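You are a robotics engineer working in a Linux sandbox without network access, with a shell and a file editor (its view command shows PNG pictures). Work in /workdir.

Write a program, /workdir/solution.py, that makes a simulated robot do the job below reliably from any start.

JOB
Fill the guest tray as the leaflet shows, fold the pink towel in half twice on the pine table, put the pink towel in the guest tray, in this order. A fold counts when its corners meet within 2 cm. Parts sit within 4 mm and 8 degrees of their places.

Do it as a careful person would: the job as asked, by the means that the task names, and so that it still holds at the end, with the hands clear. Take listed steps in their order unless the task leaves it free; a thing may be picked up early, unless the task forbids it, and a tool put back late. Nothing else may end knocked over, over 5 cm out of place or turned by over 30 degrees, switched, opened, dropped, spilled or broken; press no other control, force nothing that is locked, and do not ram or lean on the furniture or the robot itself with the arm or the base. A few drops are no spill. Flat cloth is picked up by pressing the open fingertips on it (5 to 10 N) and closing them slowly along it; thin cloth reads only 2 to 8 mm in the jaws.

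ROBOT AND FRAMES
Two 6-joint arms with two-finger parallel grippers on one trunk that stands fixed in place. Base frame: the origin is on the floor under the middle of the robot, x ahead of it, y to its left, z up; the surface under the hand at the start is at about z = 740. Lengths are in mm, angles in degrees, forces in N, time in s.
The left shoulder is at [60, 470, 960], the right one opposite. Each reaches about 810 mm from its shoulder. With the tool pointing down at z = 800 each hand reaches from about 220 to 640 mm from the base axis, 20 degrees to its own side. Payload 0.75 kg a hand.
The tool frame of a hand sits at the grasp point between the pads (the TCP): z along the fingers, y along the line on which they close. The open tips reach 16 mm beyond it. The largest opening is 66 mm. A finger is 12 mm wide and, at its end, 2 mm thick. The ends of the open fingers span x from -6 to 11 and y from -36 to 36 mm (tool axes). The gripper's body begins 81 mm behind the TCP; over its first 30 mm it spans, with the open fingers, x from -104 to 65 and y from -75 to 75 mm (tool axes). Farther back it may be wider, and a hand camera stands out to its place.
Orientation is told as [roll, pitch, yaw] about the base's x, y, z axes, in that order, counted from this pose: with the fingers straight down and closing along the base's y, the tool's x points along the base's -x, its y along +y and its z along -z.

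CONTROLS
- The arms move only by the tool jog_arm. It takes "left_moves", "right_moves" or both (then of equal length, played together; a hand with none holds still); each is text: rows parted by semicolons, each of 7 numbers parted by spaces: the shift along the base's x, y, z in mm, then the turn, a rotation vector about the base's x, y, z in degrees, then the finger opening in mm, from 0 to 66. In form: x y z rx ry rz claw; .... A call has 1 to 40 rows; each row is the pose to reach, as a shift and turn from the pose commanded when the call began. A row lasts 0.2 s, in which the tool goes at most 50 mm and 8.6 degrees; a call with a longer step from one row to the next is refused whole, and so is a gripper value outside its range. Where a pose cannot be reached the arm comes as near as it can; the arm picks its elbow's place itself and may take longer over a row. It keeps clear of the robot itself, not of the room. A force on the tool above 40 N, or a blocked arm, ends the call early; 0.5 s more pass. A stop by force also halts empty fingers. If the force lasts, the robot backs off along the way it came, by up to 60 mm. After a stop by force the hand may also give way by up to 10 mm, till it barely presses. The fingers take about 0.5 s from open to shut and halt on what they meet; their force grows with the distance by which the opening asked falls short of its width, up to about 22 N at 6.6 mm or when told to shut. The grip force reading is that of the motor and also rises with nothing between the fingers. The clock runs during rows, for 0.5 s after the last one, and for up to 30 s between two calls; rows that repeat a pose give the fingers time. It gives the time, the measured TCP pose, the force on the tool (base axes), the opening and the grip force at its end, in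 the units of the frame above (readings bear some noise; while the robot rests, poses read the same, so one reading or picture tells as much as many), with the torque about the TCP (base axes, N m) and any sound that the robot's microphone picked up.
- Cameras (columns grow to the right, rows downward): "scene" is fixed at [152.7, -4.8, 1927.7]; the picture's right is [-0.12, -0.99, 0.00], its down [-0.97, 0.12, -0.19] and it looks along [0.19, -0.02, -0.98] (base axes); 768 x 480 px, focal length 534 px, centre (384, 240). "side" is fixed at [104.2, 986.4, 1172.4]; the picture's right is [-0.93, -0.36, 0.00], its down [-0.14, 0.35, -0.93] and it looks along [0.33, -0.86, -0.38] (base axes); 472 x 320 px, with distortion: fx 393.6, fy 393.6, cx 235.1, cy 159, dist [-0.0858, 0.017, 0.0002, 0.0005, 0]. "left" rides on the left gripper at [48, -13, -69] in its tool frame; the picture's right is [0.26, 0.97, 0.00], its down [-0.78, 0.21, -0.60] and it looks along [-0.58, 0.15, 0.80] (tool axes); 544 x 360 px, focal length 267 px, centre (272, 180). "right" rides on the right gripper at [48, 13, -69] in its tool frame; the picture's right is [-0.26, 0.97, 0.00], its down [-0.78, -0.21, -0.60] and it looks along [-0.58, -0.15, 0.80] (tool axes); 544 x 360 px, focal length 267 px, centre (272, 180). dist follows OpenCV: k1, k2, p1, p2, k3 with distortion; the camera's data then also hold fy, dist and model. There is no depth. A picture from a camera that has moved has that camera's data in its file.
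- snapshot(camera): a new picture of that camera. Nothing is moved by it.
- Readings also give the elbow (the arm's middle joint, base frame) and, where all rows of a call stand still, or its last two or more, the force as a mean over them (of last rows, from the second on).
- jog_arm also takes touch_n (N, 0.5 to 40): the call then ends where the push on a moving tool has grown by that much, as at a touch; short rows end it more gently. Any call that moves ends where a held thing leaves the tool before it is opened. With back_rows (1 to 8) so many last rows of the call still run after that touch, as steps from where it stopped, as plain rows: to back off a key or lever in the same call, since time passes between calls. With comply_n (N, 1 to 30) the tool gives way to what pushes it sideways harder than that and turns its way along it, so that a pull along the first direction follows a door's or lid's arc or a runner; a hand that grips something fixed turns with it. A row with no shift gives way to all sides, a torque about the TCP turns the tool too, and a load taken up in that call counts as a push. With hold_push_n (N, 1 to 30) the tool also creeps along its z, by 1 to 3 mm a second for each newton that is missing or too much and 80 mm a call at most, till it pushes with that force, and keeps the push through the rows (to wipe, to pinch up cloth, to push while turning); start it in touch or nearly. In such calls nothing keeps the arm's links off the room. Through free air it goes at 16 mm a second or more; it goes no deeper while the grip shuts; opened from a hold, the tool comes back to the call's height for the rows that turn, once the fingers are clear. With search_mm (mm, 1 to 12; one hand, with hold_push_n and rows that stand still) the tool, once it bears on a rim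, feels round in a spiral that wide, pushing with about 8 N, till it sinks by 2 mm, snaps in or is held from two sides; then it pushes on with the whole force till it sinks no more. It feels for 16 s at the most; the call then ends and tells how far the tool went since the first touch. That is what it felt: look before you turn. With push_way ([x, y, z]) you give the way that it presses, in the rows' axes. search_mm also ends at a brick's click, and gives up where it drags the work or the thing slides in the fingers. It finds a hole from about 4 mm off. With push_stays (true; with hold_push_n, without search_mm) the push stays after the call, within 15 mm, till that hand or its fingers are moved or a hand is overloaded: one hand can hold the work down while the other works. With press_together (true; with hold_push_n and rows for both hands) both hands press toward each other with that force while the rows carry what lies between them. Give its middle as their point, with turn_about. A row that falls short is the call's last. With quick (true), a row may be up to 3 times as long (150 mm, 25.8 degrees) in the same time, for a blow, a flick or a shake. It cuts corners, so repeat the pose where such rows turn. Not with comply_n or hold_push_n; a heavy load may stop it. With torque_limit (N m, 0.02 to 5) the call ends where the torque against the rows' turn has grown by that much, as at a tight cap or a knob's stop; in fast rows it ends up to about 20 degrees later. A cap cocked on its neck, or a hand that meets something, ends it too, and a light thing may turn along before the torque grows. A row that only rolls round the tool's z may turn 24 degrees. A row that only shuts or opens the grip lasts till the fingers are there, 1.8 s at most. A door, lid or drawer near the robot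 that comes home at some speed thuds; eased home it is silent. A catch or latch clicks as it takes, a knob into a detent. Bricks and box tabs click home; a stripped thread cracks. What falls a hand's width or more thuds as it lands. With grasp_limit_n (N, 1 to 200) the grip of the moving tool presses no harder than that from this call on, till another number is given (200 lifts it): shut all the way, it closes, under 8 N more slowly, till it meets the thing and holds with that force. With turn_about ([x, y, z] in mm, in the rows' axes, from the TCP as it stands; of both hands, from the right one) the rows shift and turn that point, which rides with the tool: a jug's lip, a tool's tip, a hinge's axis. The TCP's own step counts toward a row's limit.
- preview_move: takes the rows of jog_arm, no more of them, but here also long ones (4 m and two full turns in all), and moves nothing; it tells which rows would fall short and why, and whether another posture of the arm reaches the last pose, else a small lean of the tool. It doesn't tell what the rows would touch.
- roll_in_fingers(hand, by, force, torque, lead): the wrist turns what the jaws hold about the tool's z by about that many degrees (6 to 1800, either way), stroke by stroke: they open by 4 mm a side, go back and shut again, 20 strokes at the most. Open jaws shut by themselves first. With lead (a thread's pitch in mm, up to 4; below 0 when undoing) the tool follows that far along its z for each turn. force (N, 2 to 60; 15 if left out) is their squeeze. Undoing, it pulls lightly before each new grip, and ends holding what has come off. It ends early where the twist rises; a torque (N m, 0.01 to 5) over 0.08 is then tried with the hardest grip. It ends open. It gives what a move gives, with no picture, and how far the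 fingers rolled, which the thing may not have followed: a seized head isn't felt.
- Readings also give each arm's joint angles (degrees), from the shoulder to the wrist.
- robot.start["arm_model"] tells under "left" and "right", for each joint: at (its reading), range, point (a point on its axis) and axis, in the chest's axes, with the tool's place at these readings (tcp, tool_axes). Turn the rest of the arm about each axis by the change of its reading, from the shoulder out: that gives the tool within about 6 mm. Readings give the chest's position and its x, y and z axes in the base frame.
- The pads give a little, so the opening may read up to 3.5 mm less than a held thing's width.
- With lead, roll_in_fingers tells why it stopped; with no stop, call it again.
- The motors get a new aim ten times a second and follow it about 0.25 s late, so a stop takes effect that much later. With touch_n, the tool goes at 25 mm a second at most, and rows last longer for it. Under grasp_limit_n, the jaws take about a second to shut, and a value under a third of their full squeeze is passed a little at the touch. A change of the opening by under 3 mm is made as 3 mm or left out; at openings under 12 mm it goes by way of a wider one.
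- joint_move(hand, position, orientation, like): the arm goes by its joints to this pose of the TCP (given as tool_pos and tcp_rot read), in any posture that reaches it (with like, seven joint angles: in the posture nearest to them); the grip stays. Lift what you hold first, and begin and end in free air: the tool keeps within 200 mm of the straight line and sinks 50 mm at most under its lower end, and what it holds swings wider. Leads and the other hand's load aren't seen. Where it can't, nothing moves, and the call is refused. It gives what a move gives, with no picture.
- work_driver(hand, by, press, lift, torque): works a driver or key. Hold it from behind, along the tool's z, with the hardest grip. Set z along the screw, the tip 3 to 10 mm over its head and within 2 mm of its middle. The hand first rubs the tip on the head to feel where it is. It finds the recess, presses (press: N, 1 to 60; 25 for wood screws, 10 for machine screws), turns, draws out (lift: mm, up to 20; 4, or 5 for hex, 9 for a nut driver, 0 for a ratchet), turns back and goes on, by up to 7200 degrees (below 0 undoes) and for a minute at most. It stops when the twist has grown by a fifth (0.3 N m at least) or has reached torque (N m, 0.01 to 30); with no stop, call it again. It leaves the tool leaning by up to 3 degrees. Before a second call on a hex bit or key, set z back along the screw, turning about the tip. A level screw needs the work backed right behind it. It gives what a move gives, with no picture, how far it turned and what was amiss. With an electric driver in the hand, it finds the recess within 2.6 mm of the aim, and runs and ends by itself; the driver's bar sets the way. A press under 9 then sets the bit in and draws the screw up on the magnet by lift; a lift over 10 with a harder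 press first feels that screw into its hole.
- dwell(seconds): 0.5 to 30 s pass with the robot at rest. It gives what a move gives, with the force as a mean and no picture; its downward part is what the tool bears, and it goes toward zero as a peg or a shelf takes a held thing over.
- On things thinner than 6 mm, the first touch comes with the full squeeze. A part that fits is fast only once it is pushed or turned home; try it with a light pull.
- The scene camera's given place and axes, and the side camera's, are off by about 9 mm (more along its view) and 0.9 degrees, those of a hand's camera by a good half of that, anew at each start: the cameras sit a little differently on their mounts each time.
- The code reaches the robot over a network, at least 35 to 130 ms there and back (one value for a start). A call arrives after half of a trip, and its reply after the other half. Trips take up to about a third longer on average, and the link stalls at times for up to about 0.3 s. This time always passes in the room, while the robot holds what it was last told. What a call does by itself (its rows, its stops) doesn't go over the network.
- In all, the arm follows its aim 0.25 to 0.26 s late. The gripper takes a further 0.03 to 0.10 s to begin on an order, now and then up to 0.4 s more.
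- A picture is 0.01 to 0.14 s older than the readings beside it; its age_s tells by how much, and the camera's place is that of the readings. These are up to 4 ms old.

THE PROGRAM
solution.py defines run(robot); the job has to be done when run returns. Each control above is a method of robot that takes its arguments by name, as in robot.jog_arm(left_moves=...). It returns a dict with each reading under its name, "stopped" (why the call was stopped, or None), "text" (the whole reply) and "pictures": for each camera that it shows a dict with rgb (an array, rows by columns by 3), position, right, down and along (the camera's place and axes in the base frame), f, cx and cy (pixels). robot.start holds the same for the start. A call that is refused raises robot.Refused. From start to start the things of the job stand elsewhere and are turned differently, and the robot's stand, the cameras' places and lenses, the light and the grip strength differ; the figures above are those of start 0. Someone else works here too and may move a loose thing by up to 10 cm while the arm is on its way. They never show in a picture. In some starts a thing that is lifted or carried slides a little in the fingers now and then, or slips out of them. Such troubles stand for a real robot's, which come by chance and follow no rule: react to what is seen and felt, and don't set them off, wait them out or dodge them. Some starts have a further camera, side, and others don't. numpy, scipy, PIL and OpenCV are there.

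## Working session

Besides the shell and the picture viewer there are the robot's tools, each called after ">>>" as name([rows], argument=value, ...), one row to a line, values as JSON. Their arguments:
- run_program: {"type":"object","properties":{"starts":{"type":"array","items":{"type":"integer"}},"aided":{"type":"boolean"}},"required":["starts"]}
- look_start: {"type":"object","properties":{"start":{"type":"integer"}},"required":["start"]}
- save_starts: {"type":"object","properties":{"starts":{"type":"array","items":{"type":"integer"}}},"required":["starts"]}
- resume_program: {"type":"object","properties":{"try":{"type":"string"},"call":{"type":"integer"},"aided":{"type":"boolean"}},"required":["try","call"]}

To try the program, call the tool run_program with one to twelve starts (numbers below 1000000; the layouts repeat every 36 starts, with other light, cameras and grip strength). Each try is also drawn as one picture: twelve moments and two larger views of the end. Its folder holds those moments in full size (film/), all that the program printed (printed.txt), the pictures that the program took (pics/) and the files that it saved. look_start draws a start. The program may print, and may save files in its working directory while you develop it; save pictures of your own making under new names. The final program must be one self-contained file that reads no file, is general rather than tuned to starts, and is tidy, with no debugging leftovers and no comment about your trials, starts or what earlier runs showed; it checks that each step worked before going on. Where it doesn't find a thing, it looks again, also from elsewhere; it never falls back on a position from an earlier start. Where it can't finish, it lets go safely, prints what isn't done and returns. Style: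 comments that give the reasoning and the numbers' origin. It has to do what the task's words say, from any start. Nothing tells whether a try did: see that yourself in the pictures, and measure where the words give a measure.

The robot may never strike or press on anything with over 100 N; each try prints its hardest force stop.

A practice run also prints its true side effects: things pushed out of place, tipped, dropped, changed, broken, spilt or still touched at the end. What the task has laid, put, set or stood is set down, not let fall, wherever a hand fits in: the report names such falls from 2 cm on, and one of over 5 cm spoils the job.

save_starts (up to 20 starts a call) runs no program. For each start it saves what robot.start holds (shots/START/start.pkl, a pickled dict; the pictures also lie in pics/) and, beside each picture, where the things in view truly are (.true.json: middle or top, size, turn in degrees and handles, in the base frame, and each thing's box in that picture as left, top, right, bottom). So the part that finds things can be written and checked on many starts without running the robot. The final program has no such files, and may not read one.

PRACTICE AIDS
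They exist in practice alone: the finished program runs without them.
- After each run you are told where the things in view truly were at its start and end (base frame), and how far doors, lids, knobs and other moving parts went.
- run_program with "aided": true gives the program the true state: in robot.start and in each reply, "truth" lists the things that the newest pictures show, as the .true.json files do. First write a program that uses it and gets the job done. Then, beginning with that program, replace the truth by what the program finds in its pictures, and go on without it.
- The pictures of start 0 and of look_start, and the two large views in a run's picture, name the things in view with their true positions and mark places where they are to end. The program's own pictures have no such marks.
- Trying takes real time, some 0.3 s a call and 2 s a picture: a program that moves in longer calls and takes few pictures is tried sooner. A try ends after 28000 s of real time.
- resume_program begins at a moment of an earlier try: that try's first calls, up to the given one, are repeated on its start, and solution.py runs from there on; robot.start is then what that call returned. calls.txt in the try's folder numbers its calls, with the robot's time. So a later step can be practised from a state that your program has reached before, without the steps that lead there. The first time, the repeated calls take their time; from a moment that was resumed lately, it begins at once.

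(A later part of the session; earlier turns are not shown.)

```bash
cd /workdir; cat src/10_motion.py src/40_table.py
```

```text
import copy
import itertools

import cv2
import numpy as np
from scipy import ndimage, optimize
from scipy.spatial import ConvexHull
from scipy.spatial.transform import Rotation

TABLE_Z = 740.0
UP = np.array([0.0, 0.0, 1.0])


class Failed(Exception):
    """A step that did not work out; the message says which."""


# --------------------------------------------------------------------------
# Geometry and kinematics
# --------------------------------------------------------------------------

DOWN = np.diag([-1.0, 1.0, -1.0])    # tool axes at roll = pitch = yaw = 0
# Link sizes, read off robot.start["arm_model"].
UPPER_ARM = np.array([60.0, 0.0, 300.0])
FOREARM = 300.0
WRIST_TO_TCP = 199.7
TIP = 16.0                           # the fingertips reach this far past the TCP
OPEN = 66.0


def unit(v):
    v = np.asarray(v, float)
    return v / (np.linalg.norm(v, axis=-1, keepdims=True) + 1e-12)


def norm(v):
    return float(np.linalg.norm(v))


def wrap(angle, period=360.0):
    return (angle + period / 2) % period - period / 2


def heading(v):
    return float(np.degrees(np.arctan2(v[1], v[0])))


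def toward(angle):
    a = np.radians(angle)
    return np.array([np.cos(a), np.sin(a), 0.0])


def at_height(p, z):
    return np.array([p[0], p[1], z], float)


def rot_z(angle):
    c, s = np.cos(np.radians(angle)), np.sin(np.radians(angle))
    return np.array([[c, -s, 0], [s, c, 0], [0, 0, 1]])


def rot_y(angle):
    c, s = np.cos(np.radians(angle)), np.sin(np.radians(angle))
    return np.array([[c, 0, s], [0, 1, 0], [-s, 0, c]])


def rot_vec(v):
    return cv2.Rodrigues(np.radians(np.asarray(v, float)))[0]


def turn_between(a, b):
    """Rotation vector in degrees, base axes, that takes axes a to axes b."""
    return Rotation.from_matrix(b @ a.T).as_rotvec(degrees=True)


def tool_axes(yaw, tilt=0.0, spin=0.0):
    """Fingers lean by tilt toward the heading yaw. Without spin they close
    level, across that heading, and the hand's camera looks along it."""
    return rot_z(yaw) @ rot_y(-tilt) @ rot_z(spin) @ DOWN


class Hand:
    """One arm: its kinematics, what has been learnt about its errors, and
    its latest readings."""

    def __init__(self, name, start):
        self.name = name
        self.side = 1 if name == "left" else -1
        self.shoulder = (np.array(start["arm_model"][name]["point"][1])
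                         + start["chest position"])
        self.zero = np.zeros(6)          # true joint angles minus read ones
        self.shift = np.zeros(3)         # the shoulder's true place minus the told one
        self.lag_bias = np.zeros((2, 6))
        self.forward = np.ones(6, int)   # the way that each joint last went
        self.extra = np.zeros(6)         # the lag that lag_band did not foresee, last time in free air
        self.opening = OPEN              # as commanded
        self.read(start)
        self.command = self.q            # the joint angles of the commanded pose
        self.in_step = False             # whether that is known exactly

    def read(self, reply):
        axes = Rotation.from_euler("xyz", reply[self.name + "_tcp_rot"], degrees=True).as_matrix() @ DOWN
        rough = np.delete(reply[self.name + "_joint angles"], 2)
        # The tool's pose is told more finely than the joints, except with the arm straight.
        fine = self.joints(reply[self.name + "_tool_pos"] + self.shift, axes, rough)
        self.q = fine if fine is not None and np.abs(fine - rough).max() < 1 else rough
        self.width = reply[self.name + "_width"]
        self.force = np.array(reply[self.name + "_contact_force"])

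    def chain(self, q):
        """Elbow, wrist, TCP and tool axes at the joint angles q."""
        axes = rot_z(-self.side * q[0]) @ rot_y(q[1])
        elbow = self.shoulder + axes @ UPPER_ARM
        axes = axes @ rot_y(q[2])
        wrist = elbow + FOREARM * axes[:, 2]
        axes = axes @ rot_z(-self.side * q[3]) @ rot_y(q[4]) @ rot_z(-self.side * q[5])
        return elbow, wrist, wrist + WRIST_TO_TCP * axes[:, 2], axes

    def tool(self, q):
        return self.chain(q)[2:]

    def joints(self, p, axes, like=None):
        """Joint angles for a tool pose, elbow up, or None beyond the reach."""
        w = np.asarray(p) - WRIST_TO_TCP * axes[:, 2] - self.shoulder
        d, upper = norm(w), norm(UPPER_ARM)
        if not 60 < d < upper + FOREARM:
            return None
        aim = np.degrees(np.arctan2(norm(w[:2]), w[2]))
        lift = aim - np.degrees(np.arccos((upper ** 2 + d * d - FOREARM ** 2) / (2 * upper * d))
                                + np.arctan2(UPPER_ARM[0], UPPER_ARM[2]))
        fore = aim + np.degrees(np.arccos((FOREARM ** 2 + d * d - upper ** 2) / (2 * FOREARM * d)))
        m = (rot_z(heading(w)) @ rot_y(fore)).T @ axes
        roll, pitch = heading(m[:, 2]), np.degrees(np.arccos(np.clip(m[2, 2], -1, 1)))
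        spin = heading(((rot_z(roll) @ rot_y(pitch)).T @ m)[:, 0])
        s = -self.side
        q = np.array([s * heading(w), lift, fore - lift, s * roll, pitch, s * spin])
        if like is not None and abs(wrap(q[3] - like[3])) > 90:
            q[3:] = wrap(q[3] + 180), -q[4], wrap(q[5] + 180)    # the mirrored wrist
        return q

    def can_reach(self, p, axes):
        """Within the joint ranges of arm_model by a margin, and off the
        straight elbow and straight wrist, where small moves need large turns."""
        q = self.joints(p, axes)
        if q is None:
            return False
        q = q - self.zero
        return bool(-45 < q[1] < 66 and 42 < q[2] < 160 and abs(q[3]) < 100
                    and 10 < q[4] < 120 and abs(q[5]) < 168)

    def can_pass(self, p, axes):
        """Whether rows may lead through this pose. Near a straight wrist the arm would flip over."""
        q = self.joints(p, axes)
        return q is None or bool(q[2] < 165 and abs(q[3]) < 110 and q[4] > 9)

    def leaned(self, p, axes):
        """These tool axes, leant away from the shoulder no more than it takes
        to bring p within reach. The wrist then comes up to 200 mm nearer."""
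        outward = unit(np.asarray(p) - self.shoulder)
        pivot = unit(np.cross(axes[:, 2], outward))
        for angle in np.arange(0, np.degrees(np.arccos(np.clip(axes[:, 2] @ outward, -1, 1))) + 1):
            leant = rot_vec(angle * pivot) @ axes
            q = self.joints(p, leant)
            if q is not None and q[1] - self.zero[1] < 67.5 and q[2] > 39:
                return leant
        raise Failed("the %s hand cannot reach %s" % (self.name, np.round(p)))

    def pose(self):
        """Where the TCP truly is, and the tool's axes."""
        return self.tool(self.q + self.zero)

    @property
    def place(self):
        return self.pose()[0]

    @property
    def axes(self):
        return self.pose()[1]

    def bearing(self, p):
        return heading(np.asarray(p)[:2] - self.shoulder[:2])

    def between(self, a, b, t):
        """A fraction t of the way from pose a to pose b. The tool turns the
        way round that keeps the wrist off its stop, which lies straight back."""
        first, last = (wrap(heading(axes[:, 1]) - 90 - self.bearing(p)) + self.bearing(p) for p, axes in (a[:2], b[:2]))
        rest = turn_between(rot_z(last - first) @ a[1], b[1])
        return a[0] + t * (b[0] - a[0]), rot_vec(t * rest) @ rot_z(t * (last - first)) @ a[1]

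    def lag_band(self, q):
        """Command minus angle at which each joint slides backward (row 0) and
        forward (row 1). Measured by stepping the joints to and fro; the
        shoulder's share grows with the lever of the arm's weight."""
        elbow, wrist = self.chain(q)[:2]
        lever = norm((elbow - self.shoulder)[:2]) + norm((wrist - self.shoulder)[:2])
        return self.lag_bias + [[-0.17, -0.5 - 0.0033 * lever, -0.6, -0.17, -0.33, -0.12],
                                [0.17, 0.3 - 0.00103 * lever, 0.18, 0.17, 0.02, 0.2]]


def blend(a, b, t):
    """The pose a fraction t of the straight way from pose a to pose b."""
    return a[0] + t * (np.asarray(b[0]) - a[0]), rot_vec(t * turn_between(a[1], b[1])) @ a[1]


def rows_needed(a, b, step, turn=7.0):
    return max(1, int(np.ceil(max(norm(np.asarray(b[0]) - a[0]) / step, norm(turn_between(a[1], b[1])) / turn))))


class Rig:
    """Moves the hands through true poses and takes pictures."""

    def __init__(self, robot):
        self.robot = robot
        self.left, self.right = Hand("left", robot.start), Hand("right", robot.start)
        self.hands = (self.left, self.right)
        self.stopped, self.short = None, False

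    def note(self, reply):
        for hand in self.hands:
            hand.read(reply)
        self.stopped = reply["stopped"]
        self.short = "hand out of reach" in reply["text"]    # which ends the call for both hands
        self.time = reply["time"]

    def jump(self, hand, p, axes):
        """Go by the joints to a pose in free air. Unlike the rows, this order
        is absolute, so afterwards the commanded pose is known exactly."""
        command = hand.joints(p, hand.leaned(p, axes)) - hand.zero
        p, axes = hand.tool(command)
        angles = Rotation.from_matrix(axes @ DOWN).as_euler("xyz", degrees=True)
        try:
            self.note(self.robot.joint_move(hand=hand.name, position=(p - hand.shift).tolist(),
                                            orientation=angles.tolist(), like=np.insert(command, 2, 0).tolist()))
        except self.robot.Refused as refusal:
            raise Failed(str(refusal)) from None
        hand.command, hand.in_step, hand.extra = command, not self.stopped, np.zeros(6)

    def play(self, paths, free=True, **options):
        """Run each hand through its list of poses, one pose a row; a third
        entry in a pose sets the opening. Every joint is commanded ahead of
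        its aim by the lag at which it begins to slide, since the dead band
        would otherwise cost up to 25 mm at the tool. `free` says that nothing
        is touched, so that the lag at the end can be learnt from."""
        commands, ends, each = {}, {}, np.arange(6)
        for hand, path in paths.items():
            q, last = hand.q, hand.place
            commands[hand] = [(*hand.tool(hand.command), hand.opening)]
            for pose in path:
                aim = hand.joints(pose[0], hand.leaned(pose[0], pose[1]), q + hand.zero) - hand.zero
                # Turning back costs more in accuracy than a quarter of a degree is worth.
                goes = np.abs(aim - q) > np.where((aim > q) == hand.forward, 0.1, 0.25)
                hand.forward, q = np.where(goes, aim > q, hand.forward), np.where(goes, aim, q)
                hand.extra, last = hand.extra * np.exp(-norm(pose[0] - last) / 200), pose[0]
                command = aim + hand.lag_band(aim)[hand.forward, each] + hand.extra
                commands[hand].append((*hand.tool(command), pose[2] if len(pose) > 2 else commands[hand][-1][2]))
            ends[hand] = (command, np.abs(aim - hand.q) > 1)
        self.send(commands, options)
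        for hand, (command, moved) in ends.items():
            hand.command = command
            if self.stopped:
                # The command was cut short and has been set to where the tool is.
                hand.command, hand.in_step = hand.q, False
            elif self.short or options.get("hold_push_n"):
                # The robot has changed the command, to keep clear of itself or to keep up the push.
                hand.command, hand.in_step = hand.q + hand.lag_band(hand.q)[hand.forward, each], False
            elif free:
                unforeseen = command - hand.q - hand.lag_band(hand.q)[hand.forward, each]
                if hand.in_step:
                    learnt = 0.2 * moved * np.clip(unforeseen, -0.6, 0.6)
                    hand.lag_bias[hand.forward, each] += learnt
                else:    # most likely the command was not what it was taken for
                    learnt = 0.7 * moved * unforeseen
                    hand.command = command - learnt
                hand.extra = np.clip(unforeseen - learnt, -1.5, 1.5)

    def send(self, commands, options):
        """Send lists of commanded poses, each beginning with the present one."""
        fine = {hand: poses[:1] for hand, poses in commands.items()}
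        stretch = 3 if options.get("quick") else 1
        for k in range(1, len(next(iter(commands.values())))):
            # A row may go 50 mm and 8.6 degrees at most.
            n = max(rows_needed(c[k - 1], c[k], 49 * stretch, 8.4 * stretch) for c in commands.values())
            for hand, c in commands.items():
                fine[hand] += [(*blend(c[k - 1], c[k], i / n), c[k][2]) for i in range(1, n + 1)]
        for first in range(0, len(next(iter(fine.values()))) - 1, 40):
            rows = {}
            for hand, poses in fine.items():
                p0, axes0, _ = poses[first]
                part = poses[first + 1:first + 41]
                rows[hand.name + "_moves"] = "; ".join(
                    " ".join("%.3f" % v for v in (*(p - p0), *turn_between(axes0, axes), opening))
                    for p, axes, opening in part)
                hand.opening = part[-1][2]
            self.note(self.robot.jog_arm(**rows, **options))
            if self.stopped:
                return

    def move(self, goals, step=35.0, free=True, **options):
        """Move in straight lines through each hand's list of poses, the hands
        in step, by about `step` mm a row, easing into the last pose."""
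        paths = {hand: [] for hand in goals}
        last = {hand: hand.pose() for hand in goals}
        legs = len(next(iter(goals.values())))
        for k in range(legs):
            n = max(rows_needed(last[hand], poses[k], step) for hand, poses in goals.items())
            parts = np.arange(1, n + 1) / n
            if k == legs - 1 and max(norm(poses[k][0] - last[hand][0]) for hand, poses in goals.items()) > 12 * n:
                parts = np.insert(parts, n - 1, 1 - 0.3 / n)
            for hand, poses in goals.items():
                paths[hand] += [blend(last[hand], poses[k], t) + tuple(poses[k][2:]) for t in parts]
                last[hand] = poses[k]
        self.play(paths, free, **options)

    def expect(self, goals):
        """Make sure that the last move ran to its end and got there."""
        if self.stopped:
            raise Failed(self.stopped)
        for hand, pose in goals.items():
            if norm(hand.place - pose[0]) > 25:
                raise Failed("the %s hand fell short of its aim" % hand.name)

    def approach(self, hand, pose):
        """Come down onto a pose from 16 mm above and a little aside, so that
        the shoulder's joints and the elbow all arrive in a definite direction."""
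        wrist = pose[0] - WRIST_TO_TCP * pose[1][:, 2] - hand.shoulder
        aside = rot_z(heading(wrist)) @ [4.5 if wrist[2] > 0 else -4.5, 4, 0]
        self.play({hand: [(pose[0] + height * UP + share * aside, pose[1])
                          for height, share in ((14, 1), (16, 1), (9, 0.5), (3, 0), (0, 0))]})

    def settle(self, hand, pose, within=1.0, tries=3):
        """Approach a pose again until the hand is no further off than `within`,
        or twice that in height; returns how far off it is. A joint that turns back
        for a small step misses by up to 5 mm, but the same approach repeats to 0.7 mm."""
        for left in range(tries, -1, -1):
            off = norm((hand.place - pose[0]) * [1, 1, 0.5])
            if off <= within or not left:
                return off
            self.approach(hand, pose)

    def grip(self, openings, rows=1, relax=False, **options):
        """Change the openings evenly over some rows. The arms keep their push or,
        to relax, give it up. The gripper leaves out steps of under 3 mm."""
        commands, ends = {}, {}
        for hand, opening in openings.items():
            ends[hand] = hand.q + hand.lag_band(hand.q).mean(0) if relax else hand.command
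            first = np.clip(hand.width if opening > hand.opening else hand.opening, 0, OPEN)
            commands[hand] = [(*hand.tool(hand.command), hand.opening)] + [(*hand.tool(ends[hand]), hand.opening)] * relax
            commands[hand] += [(*hand.tool(ends[hand]), w) for w in np.linspace(first, opening, rows + 1)[1:]]
        self.send(commands, options)
        for hand, command in ends.items():
            hand.command, hand.in_step = (hand.q, False) if self.stopped else (command, hand.in_step)


# --------------------------------------------------------------------------
# The table: what stands on it, and how the hands get about above it
# --------------------------------------------------------------------------

CELL = 4.0
CORNER = np.array([120.0, -800.0])       # of the map, whose rows run along x
GROUND = np.stack(np.meshgrid(CORNER[0] + CELL * np.arange(200), CORNER[1] + CELL * np.arange(400), [TABLE_Z],
                              indexing="ij"), -1)[:, :, 0]
HEAP_HEIGHT, LEAFLET_HEIGHT = 65.0, 270.0


def cells(points):
    """The map's (row, column) under each point."""
    return tuple(np.clip(((points[..., :2] - CORNER) / CELL).round().astype(int), 0, np.array(GROUND.shape[:2]) - 1).T)


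def hull_mask(rows, columns):
    mask = np.zeros(GROUND.shape[:2], np.uint8)
    return cv2.fillConvexPoly(mask, cv2.convexHull(np.stack([columns, rows], 1).astype(np.int32)), 1) > 0


def gripper_points(hand, width):
    """Points all over the gripper, in tool axes: the fingers, the underside
    of the body as the robot's description gives it, and the camera."""
    fingers = [finger_section(side, width, back) for side in (-1, 1) for back in (0, 8, 16, 25, 35, 50, 65, 80, 97)]
    body = [[x, y, -81] for x in np.linspace(-104, 65, 12) for y in np.linspace(-75, 75, 11) if abs(y) < 35 or abs(x) < 45]
    camera = np.array(list(itertools.product((-16, 0, 16), repeat=3))) + [54, -14 * hand.side, -74]
    return np.vstack(fingers + [body, camera, ring(-120, 55)[::2], ring(-160, 50)[::2]])


class Table:
    """Keeps a map of heights and moves the hands clear of it."""

    def __init__(self, robot):
        self.rig = Rig(robot)
        self.world = World(self.rig)
        self.things = self.world.things
        self.tray = self.things["guest tray"]
        self.top = self.towel = self.leaflet = np.zeros(GROUND.shape[:2], bool)

    def heights(self, without=(), margin=8.0, heap=HEAP_HEIGHT):
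        """The height of what is in the way at each cell, widened by a margin."""
        heights = np.maximum(self.towel * heap, self.leaflet * LEAFLET_HEIGHT)
        for thing in self.things.values():
            if thing.local is not None and thing not in without and not thing.holder:
                own = hull_mask(*cells(thing.corners())) * (thing.corners()[:, 2].max() - TABLE_Z)
                for middle, half in (BOARD, TOWEL_BAY) if thing is self.tray else ():
                    own[hull_mask(*cells((ring(0, *half, 1) + middle) @ thing.local[1].T + thing.place))] = middle[2]
                heights = np.maximum(heights, own)
        size = 2 * int(margin / CELL) + 1
        return TABLE_Z + cv2.dilate(heights, cv2.getStructuringElement(cv2.MORPH_ELLIPSE, (size, size)))

    def bulk(self, hand):
        """The gripper and what it holds, as points in tool axes."""
        held = [thing.solid @ thing.local[1].T + thing.local[0] for thing in self.things.values() if thing.holder is hand]
        return np.vstack([gripper_points(hand, hand.width)] + held)

    @staticmethod
    def clearance(points, pose, heights):
        points = points @ pose[1].T + pose[0]
        return (points[:, 2] - heights[cells(points)]).min()

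    def route(self, hand, goal, clear, heights):
        """Three poses on one level that lead to over the goal. The level is as
        low as is safe, and a load goes round tall things, so that it falls least if it slips."""
        points, start = self.bulk(hand), hand.pose()
        half = hand.between(start, goal, 0.5)

        def through(via):
            poses = [blend(a, b, t) for a, b in ((start, via), (via, goal)) for t in np.linspace(0, 1, 25)]
            level = max(pose[0][2] + clear - self.clearance(points, pose, heights) for pose in poses)
            poses = [raised(pose, max(0, level - pose[0][2])) for pose in poses]
            awkward = sum(not hand.can_pass(*pose) for pose in poses[2:-2:3])
            return level + 0.1 * (norm(via[0] - start[0]) + norm(goal[0] - via[0])) + 1000 * awkward, [poses[0], poses[25], poses[-1]]

        routes = [through(half)]
        if routes[0][0] > 1500 or any(thing.holder is hand for thing in self.things.values()):
            spots = GROUND[::10, ::10][ndimage.binary_erosion(self.top, iterations=8)[::10, ::10]] + (half[0][2] - TABLE_Z) * UP
            routes += [through((spot, half[1])) for spot in spots
                       if norm(spot - half[0]) < 0.6 * norm(goal[0] - start[0]) and hand.can_reach(spot, half[1])]
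        return min(routes, key=lambda route: route[0])[1]

    def travel(self, goals, clear=15.0, step=40.0):
        """Bring each hand to its pose: straight up, across, and straight down."""
        heights = self.heights(margin=16)
        self.rig.move({hand: self.route(hand, goal, clear, heights) + [goal] for hand, goal in goals.items()}, step)
        self.rig.expect(goals)

    def park(self, *hands):
        """Beside the shoulders, where the arms hide nothing from the scene camera."""
        goals = {hand: (np.array([230, 630 * hand.side, 1020.0]), tool_axes(20 * hand.side))
                 for hand in hands or self.rig.hands}
        away = {hand: goal for hand, goal in goals.items() if norm(hand.place - goal[0]) > 40}
        if away:
            heights = self.heights(margin=16)
            self.rig.move({hand: self.route(hand, goal, 40, heights) + [goal] for hand, goal in away.items()}, 48)
        for hand, goal in goals.items():
            if not hand.in_step or norm(hand.place - goal[0]) > 40 or abs(hand.q[3]) > 90:
                self.rig.jump(hand, *goal)

    def overview(self):
        """Park, and map the table from the scene camera. Returns the view."""
        self.park()
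        view = self.world.look("scene")
        uv = view.project(GROUND)
        wood, pink, white = ((sample(view.likeness(colour), uv) > 0.5) & view.within(uv, 0) for colour in ("wood", "pink", "white"))
        self.top = hull_mask(*np.nonzero(blobs(ndimage.binary_opening(wood, iterations=3))[0]))
        self.towel = np.any(blobs(ndimage.binary_opening(pink, iterations=2), 100) + [np.zeros_like(pink)], axis=0)
        # The leaflet is the one white thing on the table of over 100 square centimetres.
        sheets = blobs(ndimage.binary_opening(white & ndimage.binary_erosion(self.top, iterations=3)), 10000 / CELL ** 2)
        self.leaflet = hull_mask(*np.nonzero(sheets[0])) if sheets else np.zeros_like(white)
        return view

    def look_pose(self, hand, target, tool, distance):
        """A pose with these tool axes from which the target shows just beyond the fingertips."""
        eye, axes = self.world.cameras[hand.name].local
        return target - tool @ (eye + distance * axes @ unit([0, -0.3, 1])), tool

    def follow(self, view, thing, near=None):
        """Fit a thing where it was, or else find it where it has got to."""
        return thing.local is not None and self.world.fit(view, thing) or self.world.find(view, thing, near)

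    def survey(self):
        """Find the things, then let each hand look at them from several sides,
        which tells the filter the arm's errors."""
        rig, world = self.rig, self.world
        for hand in rig.hands:
            rig.jump(hand, at_height(hand.place, max(hand.place[2], 1020)), hand.axes)
        view = self.overview()
        for thing in self.things.values():
            world.find(view, thing)
        parts = [thing.place for thing in self.things.values() if thing is not self.tray and thing.local is not None]
        if self.tray.local is None or not parts:
            raise Failed("the tray and its parts are not to be seen")
        targets = {rig.left: np.mean(parts, axis=0), rig.right: self.tray.place}
        with_fingers = set()
        for turn, tilt, distance in ((0, 0, 360), (55, 12, 340), (10, -18, 300), (-55, 10, 340), (-10, 32, 330)):
            poses = {hand: self.look_pose(hand, target, tool_axes(hand.bearing(target) + turn * hand.side, tilt), distance)
                     for hand, target in targets.items()}
            self.travel(poses, 50)
            for hand in rig.hands:
                view = world.look(hand.name)
                if hand not in with_fingers and world.find_fingers(view):
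                    with_fingers.add(hand)
                for thing in self.things.values():
                    if thing.local is not None:
                        world.fit(view, thing, least=0.35)
        if len(with_fingers) < 2:
            raise Failed("a hand's camera does not show its fingers")
```

```bash
cd /workdir; cat dev/main.py dev/hooks.py dev/build.sh dev/last.sh dev/story.sh dev/ed.py dev/pics.py
```

```text
def corners_(): return np.array(TRUTH['pink towel']['own_corners']) if 'pink towel' in TRUTH else None
def cerr(corner):
    c=corners_()
    if c is None: return ''
    d=corner.place-c; d=d[np.linalg.norm(d[:,:2],axis=1)<35]
    return 'err %s'%np.int32(d.round()).tolist()
def show(T,n):
    if 'pink towel' in TRUTH and not n.startswith(('STEP','strung','tri')): film(T,'scene')
    c=corners_(); t=''
    if c is not None:
        D=np.linalg.norm((c[:,None]-c)[...,:2],axis=2); o=np.argsort(c[:,2]+1e3*(c[:,1]>c[:,1].min()+120)); c=c[o]
        t='open %.2f '%TRUTH['pink towel']['lies_open']
        if D.max()<70: t+='stack %s %s max %.0f'%(np.int32(c[0]).tolist(),np.int32(c[1:]-c[0]).tolist(),D.max())
        elif np.sort(D,1)[:,1].max()<60: t+='pairs %s %s'%(np.int32(c[1]-c[0]).tolist(),np.int32(c[3]-c[2]).tolist())
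        else: t+=str(np.int32(c).tolist())
    log(n,'t%.0f'%T.rig.time,t,[h.width for h in T.rig.hands])
@guarded
def run(robot):
    T=Table(robot); T.side='side' in robot.start['pictures']
    T.survey(); F=Filler(T); F.fill(); checkpoint('filled',T); log('FILLED',T.rig.time)
    Folder(T).work(); show(T,'DONE'); F.fill(); print('done',T.rig.time)

# ---- dev hooks
import pickle, time, traceback, os
np.set_printoptions(linewidth=200,suppress=True,precision=1)
_log=open(os.environ.get('LOGFILE','log.txt'),'w')
def log(*a): print(*a,file=_log,flush=True)
def truth(r,name='pink towel'):
    for t in r.get('truth',[]):
        if t['name']==name and 'top' not in t: return t
REC=[]; TRUTH={}; CALLS=[]
class Recorder:
    def __init__(s,robot): s.r=robot; s.start=robot.start; s.Refused=robot.Refused; CALLS.append(('start',{},robot.start))
    def __getattr__(s,n):
        def f(**k):
            r=getattr(s.r,n)(**k); CALLS.append((n,k,r))
            for t in r.get('truth') or []:
                if 'top' not in t: TRUTH[t['name']]=t
            if r.get('stopped'): log('STOP',r['stopped'])
            return r
        return f
def _rec_look(self,name):
    r=self.rig.robot.snapshot(camera=name); h=self.cameras[name].holder
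    REC.append(dict(cam=name,pic=r['pictures'][name],q=h and h.q.copy(),width=h and h.width,truth=r.get('truth'),time=getattr(self.rig,'time',0)))
    log('LOOK',len(REC)-1,name,'t=%.1f'%getattr(self.rig,'time',0),'call',len(CALLS)-1)
    return self.take_in(name,r['pictures'][name])
World.look=_rec_look
def err(t):
    T=TRUTH.get(t.name)
    if T is None or t.local is None: return ''
    p,A=t.pose(); c=p+A[:,2]*t.solid[:,2].max()/2
    return 'err %s%s tilt %.1f/%s'%(c-T['centre'],' yaw %.1f'%wrap(t.yaw-T['yaw']-90,180) if 'soap' in t.name or 'tray' in t.name else '',np.degrees(np.arccos(min(1,A[2,2]))),T.get('tilt'))
_fit=World.fit; ONFIT=[]
def _log_fit(self,view,thing,*a,**k):
    self.last=None; ok=_fit(self,view,thing,*a,**k); L=self.last
    if L: log('   fit',thing.name,ok,'%d/%d/%d chi %.1f sd %.2f'%(L['good'].sum(),L['shown'].sum(),len(L['good']),L['chi'],L['misfit'][L['good']].std() if L['good'].any() else 9),err(thing) if ok else '')
    for f in ONFIT: f(self,view,thing,ok,L)
    return ok
World.fit=_log_fit
def guarded(main):
    def run(robot):
        try: main(Recorder(robot))
        except Failed as e: print('FAILED',e); log('FAILED',e)
        except Exception as e: log(traceback.format_exc()); print('CRASH',repr(e)[:200])
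        finally:
            if 'LOGFILE' not in os.environ: pickle.dump(REC,open('log.pkl','wb')); pickle.dump(CALLS,open('calls.pkl','wb'))
    return run
# checkpoints for resume_program
class _P(pickle.Pickler):
    def persistent_id(s,o):
        if isinstance(o,Recorder): return ('robot','')
        if isinstance(o,type) and globals().get(o.__name__) is o and o.__module__==Table.__module__: return ('class',o.__name__)
class _U(pickle.Unpickler):
    def persistent_load(s,p): return s.robot if p[0]=='robot' else globals()[p[1]]
BASE=[0]
def checkpoint(name,obj):
    n=BASE[0]+len(CALLS)-1; log('CHECKPOINT',name,'call',n,'t',obj.rig.time)
    if 'LOGFILE' not in os.environ:
        with open('ck_%s.pkl'%name,'wb') as f: _P(f).dump((n,obj))
def restore(robot,path):
    u=_U(open(path,'rb')); u.robot=robot; n,obj=u.load(); BASE[0]=n; return obj
def film(T,*cams):
    for c in cams:
        if c=='side' and not getattr(T,'side',True): continue
        try: r=T.rig.robot.snapshot(camera=c)
        except T.rig.robot.Refused: T.side=False; continue
        h=T.world.cameras[c].holder if c!='side' else None
        REC.append(dict(cam=c,pic=r['pictures'][c],q=h and h.q.copy(),width=h and h.width,truth=r.get('truth'),time=T.rig.time))
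    t=TRUTH.get('pink towel'); L,R=T.rig.hands
    log('FILM',len(REC)-1,'t%.0f'%T.rig.time,t and (np.int32(t['own_corners']).tolist(),t['lies_open']),'L',L.place.round(),L.width,'R',R.place.round(),R.width)
    return t and np.array(t['own_corners'])
#!/bin/bash
# build.sh [dev files appended after hooks]
cd /workdir; if [ $# -gt 0 ]; then cat src/*.py dev/hooks.py "$@" > solution.py; else cat src/*.py > solution.py; fi; python3 -m py_compile solution.py
#!/bin/bash
cd /workdir; d=$(ls runs | sort | tail -1); echo $d; grep -v "^FILM\|^LOOK\|^   fit" runs/$d/log.txt | sed 's/  */ /g; s/array//g; s/\.\([],]\)/\1/g; s/\[ /[/g' | cut -c1-${W:-260}
#!/bin/bash
# story.sh run start... : one line per PLAN
r=$1; shift; for s in "$@"; do echo; echo == $s; grep -v "fit \|hold [0-9]\|END" /workdir/runs/${r}_start$s/log.txt | sed 's/LOOK \([0-9]*\).*/#\1/; s/\(\.[0-9]\)[0-9]*/\1/g' | cut -c1-110 | tr '\n' ';' | sed 's/  */ /g; s/\(#[0-9]*;\)*\(#[0-9]*;\)/\2/g; s/PLAN/\nPLAN/g' | cut -c1-${W:-420}; done
def sub(f,a,b,n=1):
    f='/workdir/src/'+f; s=open(f).read(); assert s.count(a)>=1,(f,a); open(f,'w').write(s.replace(a,b) if n==0 else s.replace(a,b,n))
def between(f,a,b,new):
    f='/workdir/src/'+f; s=open(f).read(); i=s.index(a); j=s.index(b,i) if b else len(s); open(f,'w').write(s[:i]+new+s[j:])
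# pics.py run start i j k... -> view/a.png (LOOK indices)
import os; os.system("rm -f /workdir/view/a.png")
import sys,pickle,cv2,numpy as np,glob
run,s=sys.argv[1:3]; D=pickle.load(open(f'/workdir/runs/{run}_start{s}/log.pkl','rb'))
idx=[k for a in sys.argv[3:] for k in (range(int(a.split('-')[0]),int(a.split('-')[1])+1) if '-' in a else [int(a)])]
ims=[]
for k in idx:
    im=D[k]['pic']['rgb'][...,::-1].copy()
    if im.shape[1]!=544: im=cv2.resize(im,(544,340),interpolation=cv2.INTER_AREA)
    cv2.putText(im,'%d %s w%.1f'%(k,D[k]['cam'],D[k]['width'] or 0),(3,14),0,.5,(0,255,0)); ims.append(im)
cols=3 if len(ims)>4 else 2
M=np.zeros(((len(ims)+cols-1)//cols*360,min(cols,len(ims))*544,3),np.uint8)
for k,i in enumerate(ims): M[k//cols*360:k//cols*360+i.shape[0],k%cols*544:k%cols*544+544]=i
cv2.imwrite('/workdir/view/a.png',M)
```

```bash
cd /workdir; cat dev/tw2.py; cat dev/exp12.py dev/exp13.py; cat dev/t25.py dev/offt.py
```

```text
FT=np.array([2.5,0,TIP])
def corners(): return np.array(TRUTH['pink towel']['own_corners'])
def level(v): return unit(np.asarray(v)*[1,1,0])
def bis(c,k): return level(unit(c[k-1]-c[k])+unit(c[(k+1)%4]-c[k]))
def d3(a,b): return np.int32((a-b).round(0)).tolist()
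def tips(h): return h.place+h.axes@FT
def over(spot,axes,height,opening=0,side=0):
    low=(np.vstack([finger_section(s,opening,0) for s in (-1,1)])@axes[2]).min()
    return at_height(spot-axes@(FT+[0,side*opening/2,0]),TABLE_Z+height-low),axes
def cloth_axes(inward,way,tilt,lean):
    return rot_vec(lean*np.cross(inward,UP))@tool_axes(heading(inward)+90*way,tilt)
def strain(hand,pose):
    if not(hand.can_reach(*pose) and hand.can_reach(*raised(pose,40))) or (pose[0]-60*pose[1][:,2])[0]<256: return np.inf
    q=hand.joints(*pose)-hand.zero
    return .03*abs(q[5])+.5*max(0,abs(q[5])-145)+.5*max(0,50-q[2])+.5*max(0,25-q[4])
def choose(hand,*stations):
    """stations: (spot,inward,flip,leans)"""
    best=(np.inf,None)
    for way,tilt in itertools.product((1,-1),range(-40,41,4)):
        cost,found=abs(tilt),[]
        for spot,inward,flip,leans in stations:
            c,a=min(((abs(l-leans[0])+strain(hand,over(spot,a,0)),a) for l in leans for a in [cloth_axes(inward,way*flip,tilt,l)]),key=lambda p:p[0])
            cost+=c; found.append(a)
        if cost<best[0]: best=(cost,found,way,tilt)
    if best[1] is None: raise Failed('no reach '+hand.name)
    log('  choose',hand.name,'cost %.0f'%best[0],best[2:],[(round(np.degrees(np.arcsin(a[:,2]@s[1]))),np.int32(hand.joints(*over(s[0],a,0)))) for a,s in zip(best[1],stations)])
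    return best[1]
def pinch(T,goals,s,W,still,F=5,slide=0,cams=(),n=6):
    """goals hand:(edge,inward,axes)"""
    rig=T.rig; P={}
    for h,(e,u,a) in goals.items():
        cl=abs(a[:,1]@u); side=-np.sign(a[:,1]@u)
        P[h]=(e+u*(s-W*cl-slide),u,a,cl,side)
    T.travel({h:(*over(o,a,40,W,side),W) for h,(o,u,a,cl,side) in P.items()},20)
    for h,(o,u,a,cl,side) in P.items(): rig.approach(h,over(o,a,4,W,side))
    if cams: film(T,*cams)
    rig.play({h:[over(o,a,1,W,side)]*5+[over(o+u*d,a,1,W,side) for d in np.arange(4,slide+1,4)]+[(*over(o+u*(slide+still*(W-w)*cl),a,1,w,side),w) for w in [*np.linspace(W,0,n+1)[1:],0]] for h,(o,u,a,cl,side) in P.items()},False,hold_push_n=F,push_way=[0,0,-1])
    log(' closed',[(h.width,round((tips(h)-goals[h][0])@u),round(tips(h)[2]-740)) for h,(o,u,a,cl,side) in P.items()])
    if cams: film(T,*cams)
    for h in P: rig.jump(h,h.place+30*UP,h.axes)
def arc(T,ends,rise,z,n=14):
    paths={}
    for h,(t,a1) in ends.items():
        f0=tips(h); paths[h]=[]; a0=h.pose()
        for th in np.arange(1,n+1)/n:
            e=(1-np.cos(np.pi*th))/4+th/2; a=h.between(a0,over(t,a1,0),e)[1]
            paths[h].append(over(f0+(t-f0)*e,a,rise*np.sin(np.pi*th)+z*th+20*(1-th)))
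    T.rig.play(paths,False); log(' end',T.rig.short,[(h.width,h.place-p[-1][0]) for h,p in paths.items()])
def release(T,out,opening=26,share=.5):
    rig=T.rig
    rig.play({h:[(h.place+u*w*share+UP*max(0,over(u,h.axes,0,w)[0][2]-over(u,h.axes,0)[0][2]),h.axes,w) for w in np.linspace(0,opening,4)[1:]] for h,u in out.items()},False)
    rig.move({h:[(h.place+u*20+UP*5,h.axes),(h.place+u*22+UP*60,h.axes)] for h,u in out.items()},15)
def show(T,n):
    c=corners(); log(n,np.int32(c).tolist(),'sides',[round(norm(c[k]-c[k-1])) for k in range(4)],TRUTH['pink towel']['lies_open'],[h.width for h in T.rig.hands]); return c
def stack(c): return [d3(c[k],c[0]) for k in (1,2,3)],'max',round(max(norm((a-b)[:2]) for a in c for b in c))
def scoop(T,h,e,u,way,tilt,s,W0,W1,dz,F=5,cams=()):
    rig=T.rig; ws=np.linspace(W0,W1,7); ls=np.degrees(np.arcsin(dz/ws)); A=[cloth_axes(u,way,tilt,l) for l in ls]; side=-np.sign(A[0][:,1]@u)
    P=[(*over(e+u*(s-w*np.cos(np.radians(l))),a,1,w,side),w) for w,l,a in zip(ws,ls,A)]
    log('  q',np.int32(h.joints(*P[0][:2])),np.int32(h.joints(*P[-1][:2])))
    T.travel({h:(*raised(P[0],40),W0)},20); rig.approach(h,raised(P[0],3))
    rig.play({h:[P[0]]*5+P[1:]+[P[-1]]},False,hold_push_n=F,push_way=[0,0,-1]); log(' under',h.width,h.place-P[-1][0],h.force)
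    if cams: film(T,*cams)
    rig.grip({h:0},3); log(' closed',h.width,round((tips(h)-e)@u),round(tips(h)[2]-740))
    if cams: film(T,*cams)
    rig.jump(h,h.place+30*UP,h.axes)
    return A[-1]
def way_for(h,e,u,leans):
    return min(((abs(tilt)+sum(strain(h,over(e+u*20,cloth_axes(u,way,tilt,l),0)) for l in leans),way,tilt) for way in (1,-1) for tilt in range(-40,41,4)))
@guarded
def run(robot):
    T=restore(robot,'/workdir/runs/020_start3/ck_flat.pkl'); T.side=True; rig=T.rig; L,R=rig.hands; rig.short=False
    c=film(T,'scene'); T.towel=T.towel&False; FAR={R:1,L:2}; NEAR={R:0,L:3}
    x0,y0=288,-40; Y={R:y0+22,L:y0+428-22}; U={h:level([-1,-h.side,0]) for h in Y}
    A={h:choose(h,(c[k]+25*bis(c,k),bis(c,k),1,(6,)),(np.array([x0+248,Y[h],0]),U[h],1,(6,0,12))) for h,k in FAR.items()}
    pinch(T,{h:(c[k],bis(c,k),A[h][0]) for h,k in FAR.items()},34,50,.8,6); show(T,'pinched')
    rig.move({h:[over(np.array([x,Y[h]+h.side*dy,0]),A[h][1],z) for x,dy,z in((x0+200,-10,80),(x0+90,-10,200),(x0+20,-10,300),(x0,0,285),(x0+10,0,240),(x0+190,0,50),(x0+248,0,12),(x0+248,0,5))] for h in Y},25,free=False); show(T,'laid')
    release(T,{h:-U[h] for h in Y}); c=show(T,'released'); T.park(); film(T,'scene')
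    U={h:bis(c,k) for h,k in NEAR.items()}
    A={h:choose(h,(c[k]+25*bis(c,k),bis(c,k),1,(6,)),(c[NEAR[h]]+30*U[h],U[h],-1,(20,15,10,5))) for h,k in FAR.items()}
    pinch(T,{h:(c[k],bis(c,k),A[h][0]) for h,k in FAR.items()},34,50,.8,6); c=show(T,'pinched')
    arc(T,{h:(c[k]+30*U[h],A[h][1]) for h,k in NEAR.items()},85,12); film(T,'left','right'); show(T,'over')
    release(T,{h:-U[h] for h in Y}); c=show(T,'released'); log('fold1',[d3(c[FAR[h]],c[NEAR[h]]) for h in Y]); film(T,'left','right')
    T.park(); film(T,'scene'); checkpoint('fold1',T)
    along=level(c[0]-c[3]); across=np.cross(along,UP); across*=np.sign(across[0])
    e=c[3]+along*min(0,(c[2]-c[3])@along)+across*55; t=c[0]+across*55-along*20
    a0,a1=choose(L,(e,along,1,(14,)),(t,-along,-1,(20,10,5,0,-5,-10)))
    pinch(T,{L:(e,along,a0)},26,44,1,5,cams=('left',)); c=show(T,'pinched'); f=tips(L); t=(c[0]+c[1])/2+across*55-along*20
    rig.move({L:[over(f+(t-f)*e,blend((f,a0),(f,a1),e)[1],z) for e,z in ((.12,100),(.4,175),(.6,170),(.85,80),(1,35))]},20,free=False); film(T,'side','left'); show(T,'over')
    rig.move({L:[over(t,a1,20)]},8,free=False); log(L.place-over(t,a1,20)[0]); film(T,'side','left'); c=show(T,'down'); log(stack(c))
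    release(T,{L:along}); c=show(T,'released'); film(T,'left','side'); log('fold2',stack(c))
    T.park(); film(T,'scene'); checkpoint('fold2',T)
    u=-along; bay=T.tray.place+T.tray.pose()[1]@TOWEL_BAY[0]; X=T.tray.pose()[1][:,0]
    e=c[0]+along*max((c-c[0])@along)+across*55; t=bay+[-80,-12,0]
    a0,a1=choose(R,(e+20*u,u,1,(32,)),(t,X,1,(32,26,20,14)))
    pinch(T,{R:(e,u,a0)},44,50,.6,4,12,cams=('right','side')); c=show(T,'pinched'); log(stack(c)); f=tips(R)
    rig.move({R:[over(f+u*30,a0,120),over(f+u*120,a0,250)]},20,free=False); film(T,'side','right'); c=show(T,'hang'); log(stack(c))
    rig.move({R:[over(t+X*190,a1,260)]},25,free=False); film(T,'side','scene')
    rig.move({R:[over(t+X*d,a1,z) for d,z in((190,200),(60,70),(0,30),(0,14))]},20,free=False); film(T,'side','right'); c=show(T,'laid'); log(bay,stack(c),rig.short)
    rig.grip({R:R.width+16},2); rig.move({R:[(R.place-28*R.axes[:,2],R.axes),(R.place-28*R.axes[:,2]+60*UP,R.axes)]},10); film(T,'side','right'); c=show(T,'released'); log(stack(c))
    T.park(); film(T,'scene')
@guarded
def run(robot):
    T=restore(robot,'/workdir/runs/027_start3/ck_fold2.pkl'); T.side=True; rig=T.rig; L,R=rig.hands
    c=film(T,'scene'); u=np.array([0,1.,0]); X=np.array([1.,0,0])
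    for s,W0,W1,dz in ((48,60,28,20),(40,52,30,18)):
        c=corners(); e=at_height([c[:,0].mean()+50,c[0,1]],740)
        cost,way,tilt=way_for(R,e,u,np.degrees(np.arcsin(dz/np.array([W0,W1])))); log('way',cost,way,tilt)
        a0=scoop(T,R,e,u,way,tilt,s,W0,W1,dz,cams=('right',)); c=show(T,'pinched'); log(stack(c)); f=tips(R); a1=cloth_axes(u,way,tilt,10); a2=cloth_axes(u,way,tilt,25)
        rig.move({R:[over(f+u*30,a2,120),over(f+u*120,a1,250)]},20,free=False); film(T,'right'); c=show(T,'hang'); log(stack(c))
        rig.move({R:[over(f+X*100,rot_z(-70)@a1,280),over(f+u*150,a1,260)]},25,free=False); film(T,'side'); c=show(T,'turned'); log(stack(c))
        rig.move({R:[over(f+u*d,a,z) for d,z,a in((150,200,a1),(50,70,a2),(0,30,a2),(0,12,a2))]},20,free=False); c=show(T,'laid'); log(stack(c))
        rig.grip({R:R.width+18},2); rig.move({R:[(R.place-25*u+22*UP,R.axes),(R.place-30*u+80*UP,R.axes)]},10); film(T,'side','right'); c=show(T,'released'); log(stack(c))
        if stack(c)[2]>40: break
    T.park(); v=T.overview(); pts=GROUND[T.towel]; T.towel=T.towel&False; film(T,'scene')
    mid=pts.mean(0); e=at_height([mid[0],pts[np.abs(pts[:,0]-mid[0])<20,1].max()-6],740); u=-u; log('crease',e)
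    cost,way,tilt=way_for(L,e,u,(20,30)); log('way',cost,way,tilt)
    a0=scoop(T,L,e,u,way,tilt,42,56,36,20,cams=('left',)); c=show(T,'pinched'); log(stack(c)); f=tips(L); a1=cloth_axes(u,way,tilt,10); a2=cloth_axes(u,way,tilt,25)
    rig.move({L:[over(f+u*20,a2,120),over(f+u*80,a1,250)]},20,free=False); film(T,'side'); c=show(T,'hang'); log(stack(c))
    rig.move({L:[over(f+X*100,rot_z(70)@a1,280),over(f+u*150,a1,260)]},25,free=False); c=show(T,'turned'); log(stack(c))
    rig.move({L:[over(f+u*d,a,z) for d,z,a in((150,215,a1),(100,170,a1),(20,70,a2),(-20,30,a2),(-25,12,a2))]},20,free=False); film(T,'side'); c=show(T,'laid'); log(stack(c))
    rig.grip({L:L.width+18},2); rig.move({L:[(L.place-25*u+22*UP,L.axes),(L.place-30*u+80*UP,L.axes)]},10); c=show(T,'released'); log(stack(c))
    T.park(); film(T,'scene')
exec(open('/workdir/dev/offt.py').read())
exec(open('/workdir/src/70_towel.py').read())
import time
for f in sorted(glob.glob('/workdir/runs/020*/ck_filled.pkl')):
    T=restore(None,f); F=Folder(T); L,R=T.rig.hands; print(f[-28:-14],'tray edge %.0f'%(T.tray.place[1]+146),T.tray.place)
    t=time.time()
    def P(n,h,*s):
        c,a=F.choose(h,*s); print('  ',n,'%.0f'%c,a and [(round(np.degrees(np.arcsin(x[:,2]@k.inward))),np.int32(h.joints(*over(k.spot,x,0))).tolist()) for x,k in zip(a,s)])
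    for h in (R,):
        far=F.far_stance(h); far.opening=50; far.leans=(6,10); far.spot=far.spot-10*far.inward+[8,0,0]; u=level([1,-h.side,0])
        P('fold1',h,far,Stance(HOME+[0,LENGTH*(h.side>0),0]+28*u,u,(20,15,10,5),-1))
    P('fold2',L,Stance(HOME+[55,422,0],-LEFT,(14,),opening=44),Stance(HOME+[55,27,0],LEFT,(15,10,5,0,-5,-10),-1,height=18))
    e=HOME+[55,-8,0]; spot=T.tray.place+T.tray.pose()[1]@(TOWEL_BAY[0]+[35-LENGTH/4,WIDTH/4+2-ASIDE,0])
    P('stow',R,Stance(e+20*LEFT,LEFT,(20,),opening=60),Stance(e+38*LEFT,LEFT,(45,41,37),opening=30),Stance(spot,AHEAD,(25,20,15,10),height=17))
import os,sys,pickle,types
os.environ['LOGFILE']='/dev/stdout'
import glob
src=''.join(open(f).read() for f in sorted(glob.glob('/workdir/src/*.py')))+open('/workdir/dev/hooks.py').read()
exec(compile(src,'built','exec'),globals())
def load(run,ck):
    return restore(None,f'/workdir/runs/{run}/ck_{ck}.pkl')
def recs(run): return pickle.load(open(f'/workdir/runs/{run}/log.pkl','rb'))
def tc(r):
    t=[t for t in r['truth'] or [] if t['name']=='pink towel']
    return np.array(t[0]['own_corners']) if t else None
def mkview(T,r):
    cam=T.world.cameras[r['cam']]
    if cam.holder: cam.holder.q=r['q']; cam.holder.width=r['width']
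    return View(r['pic'],cam)
```

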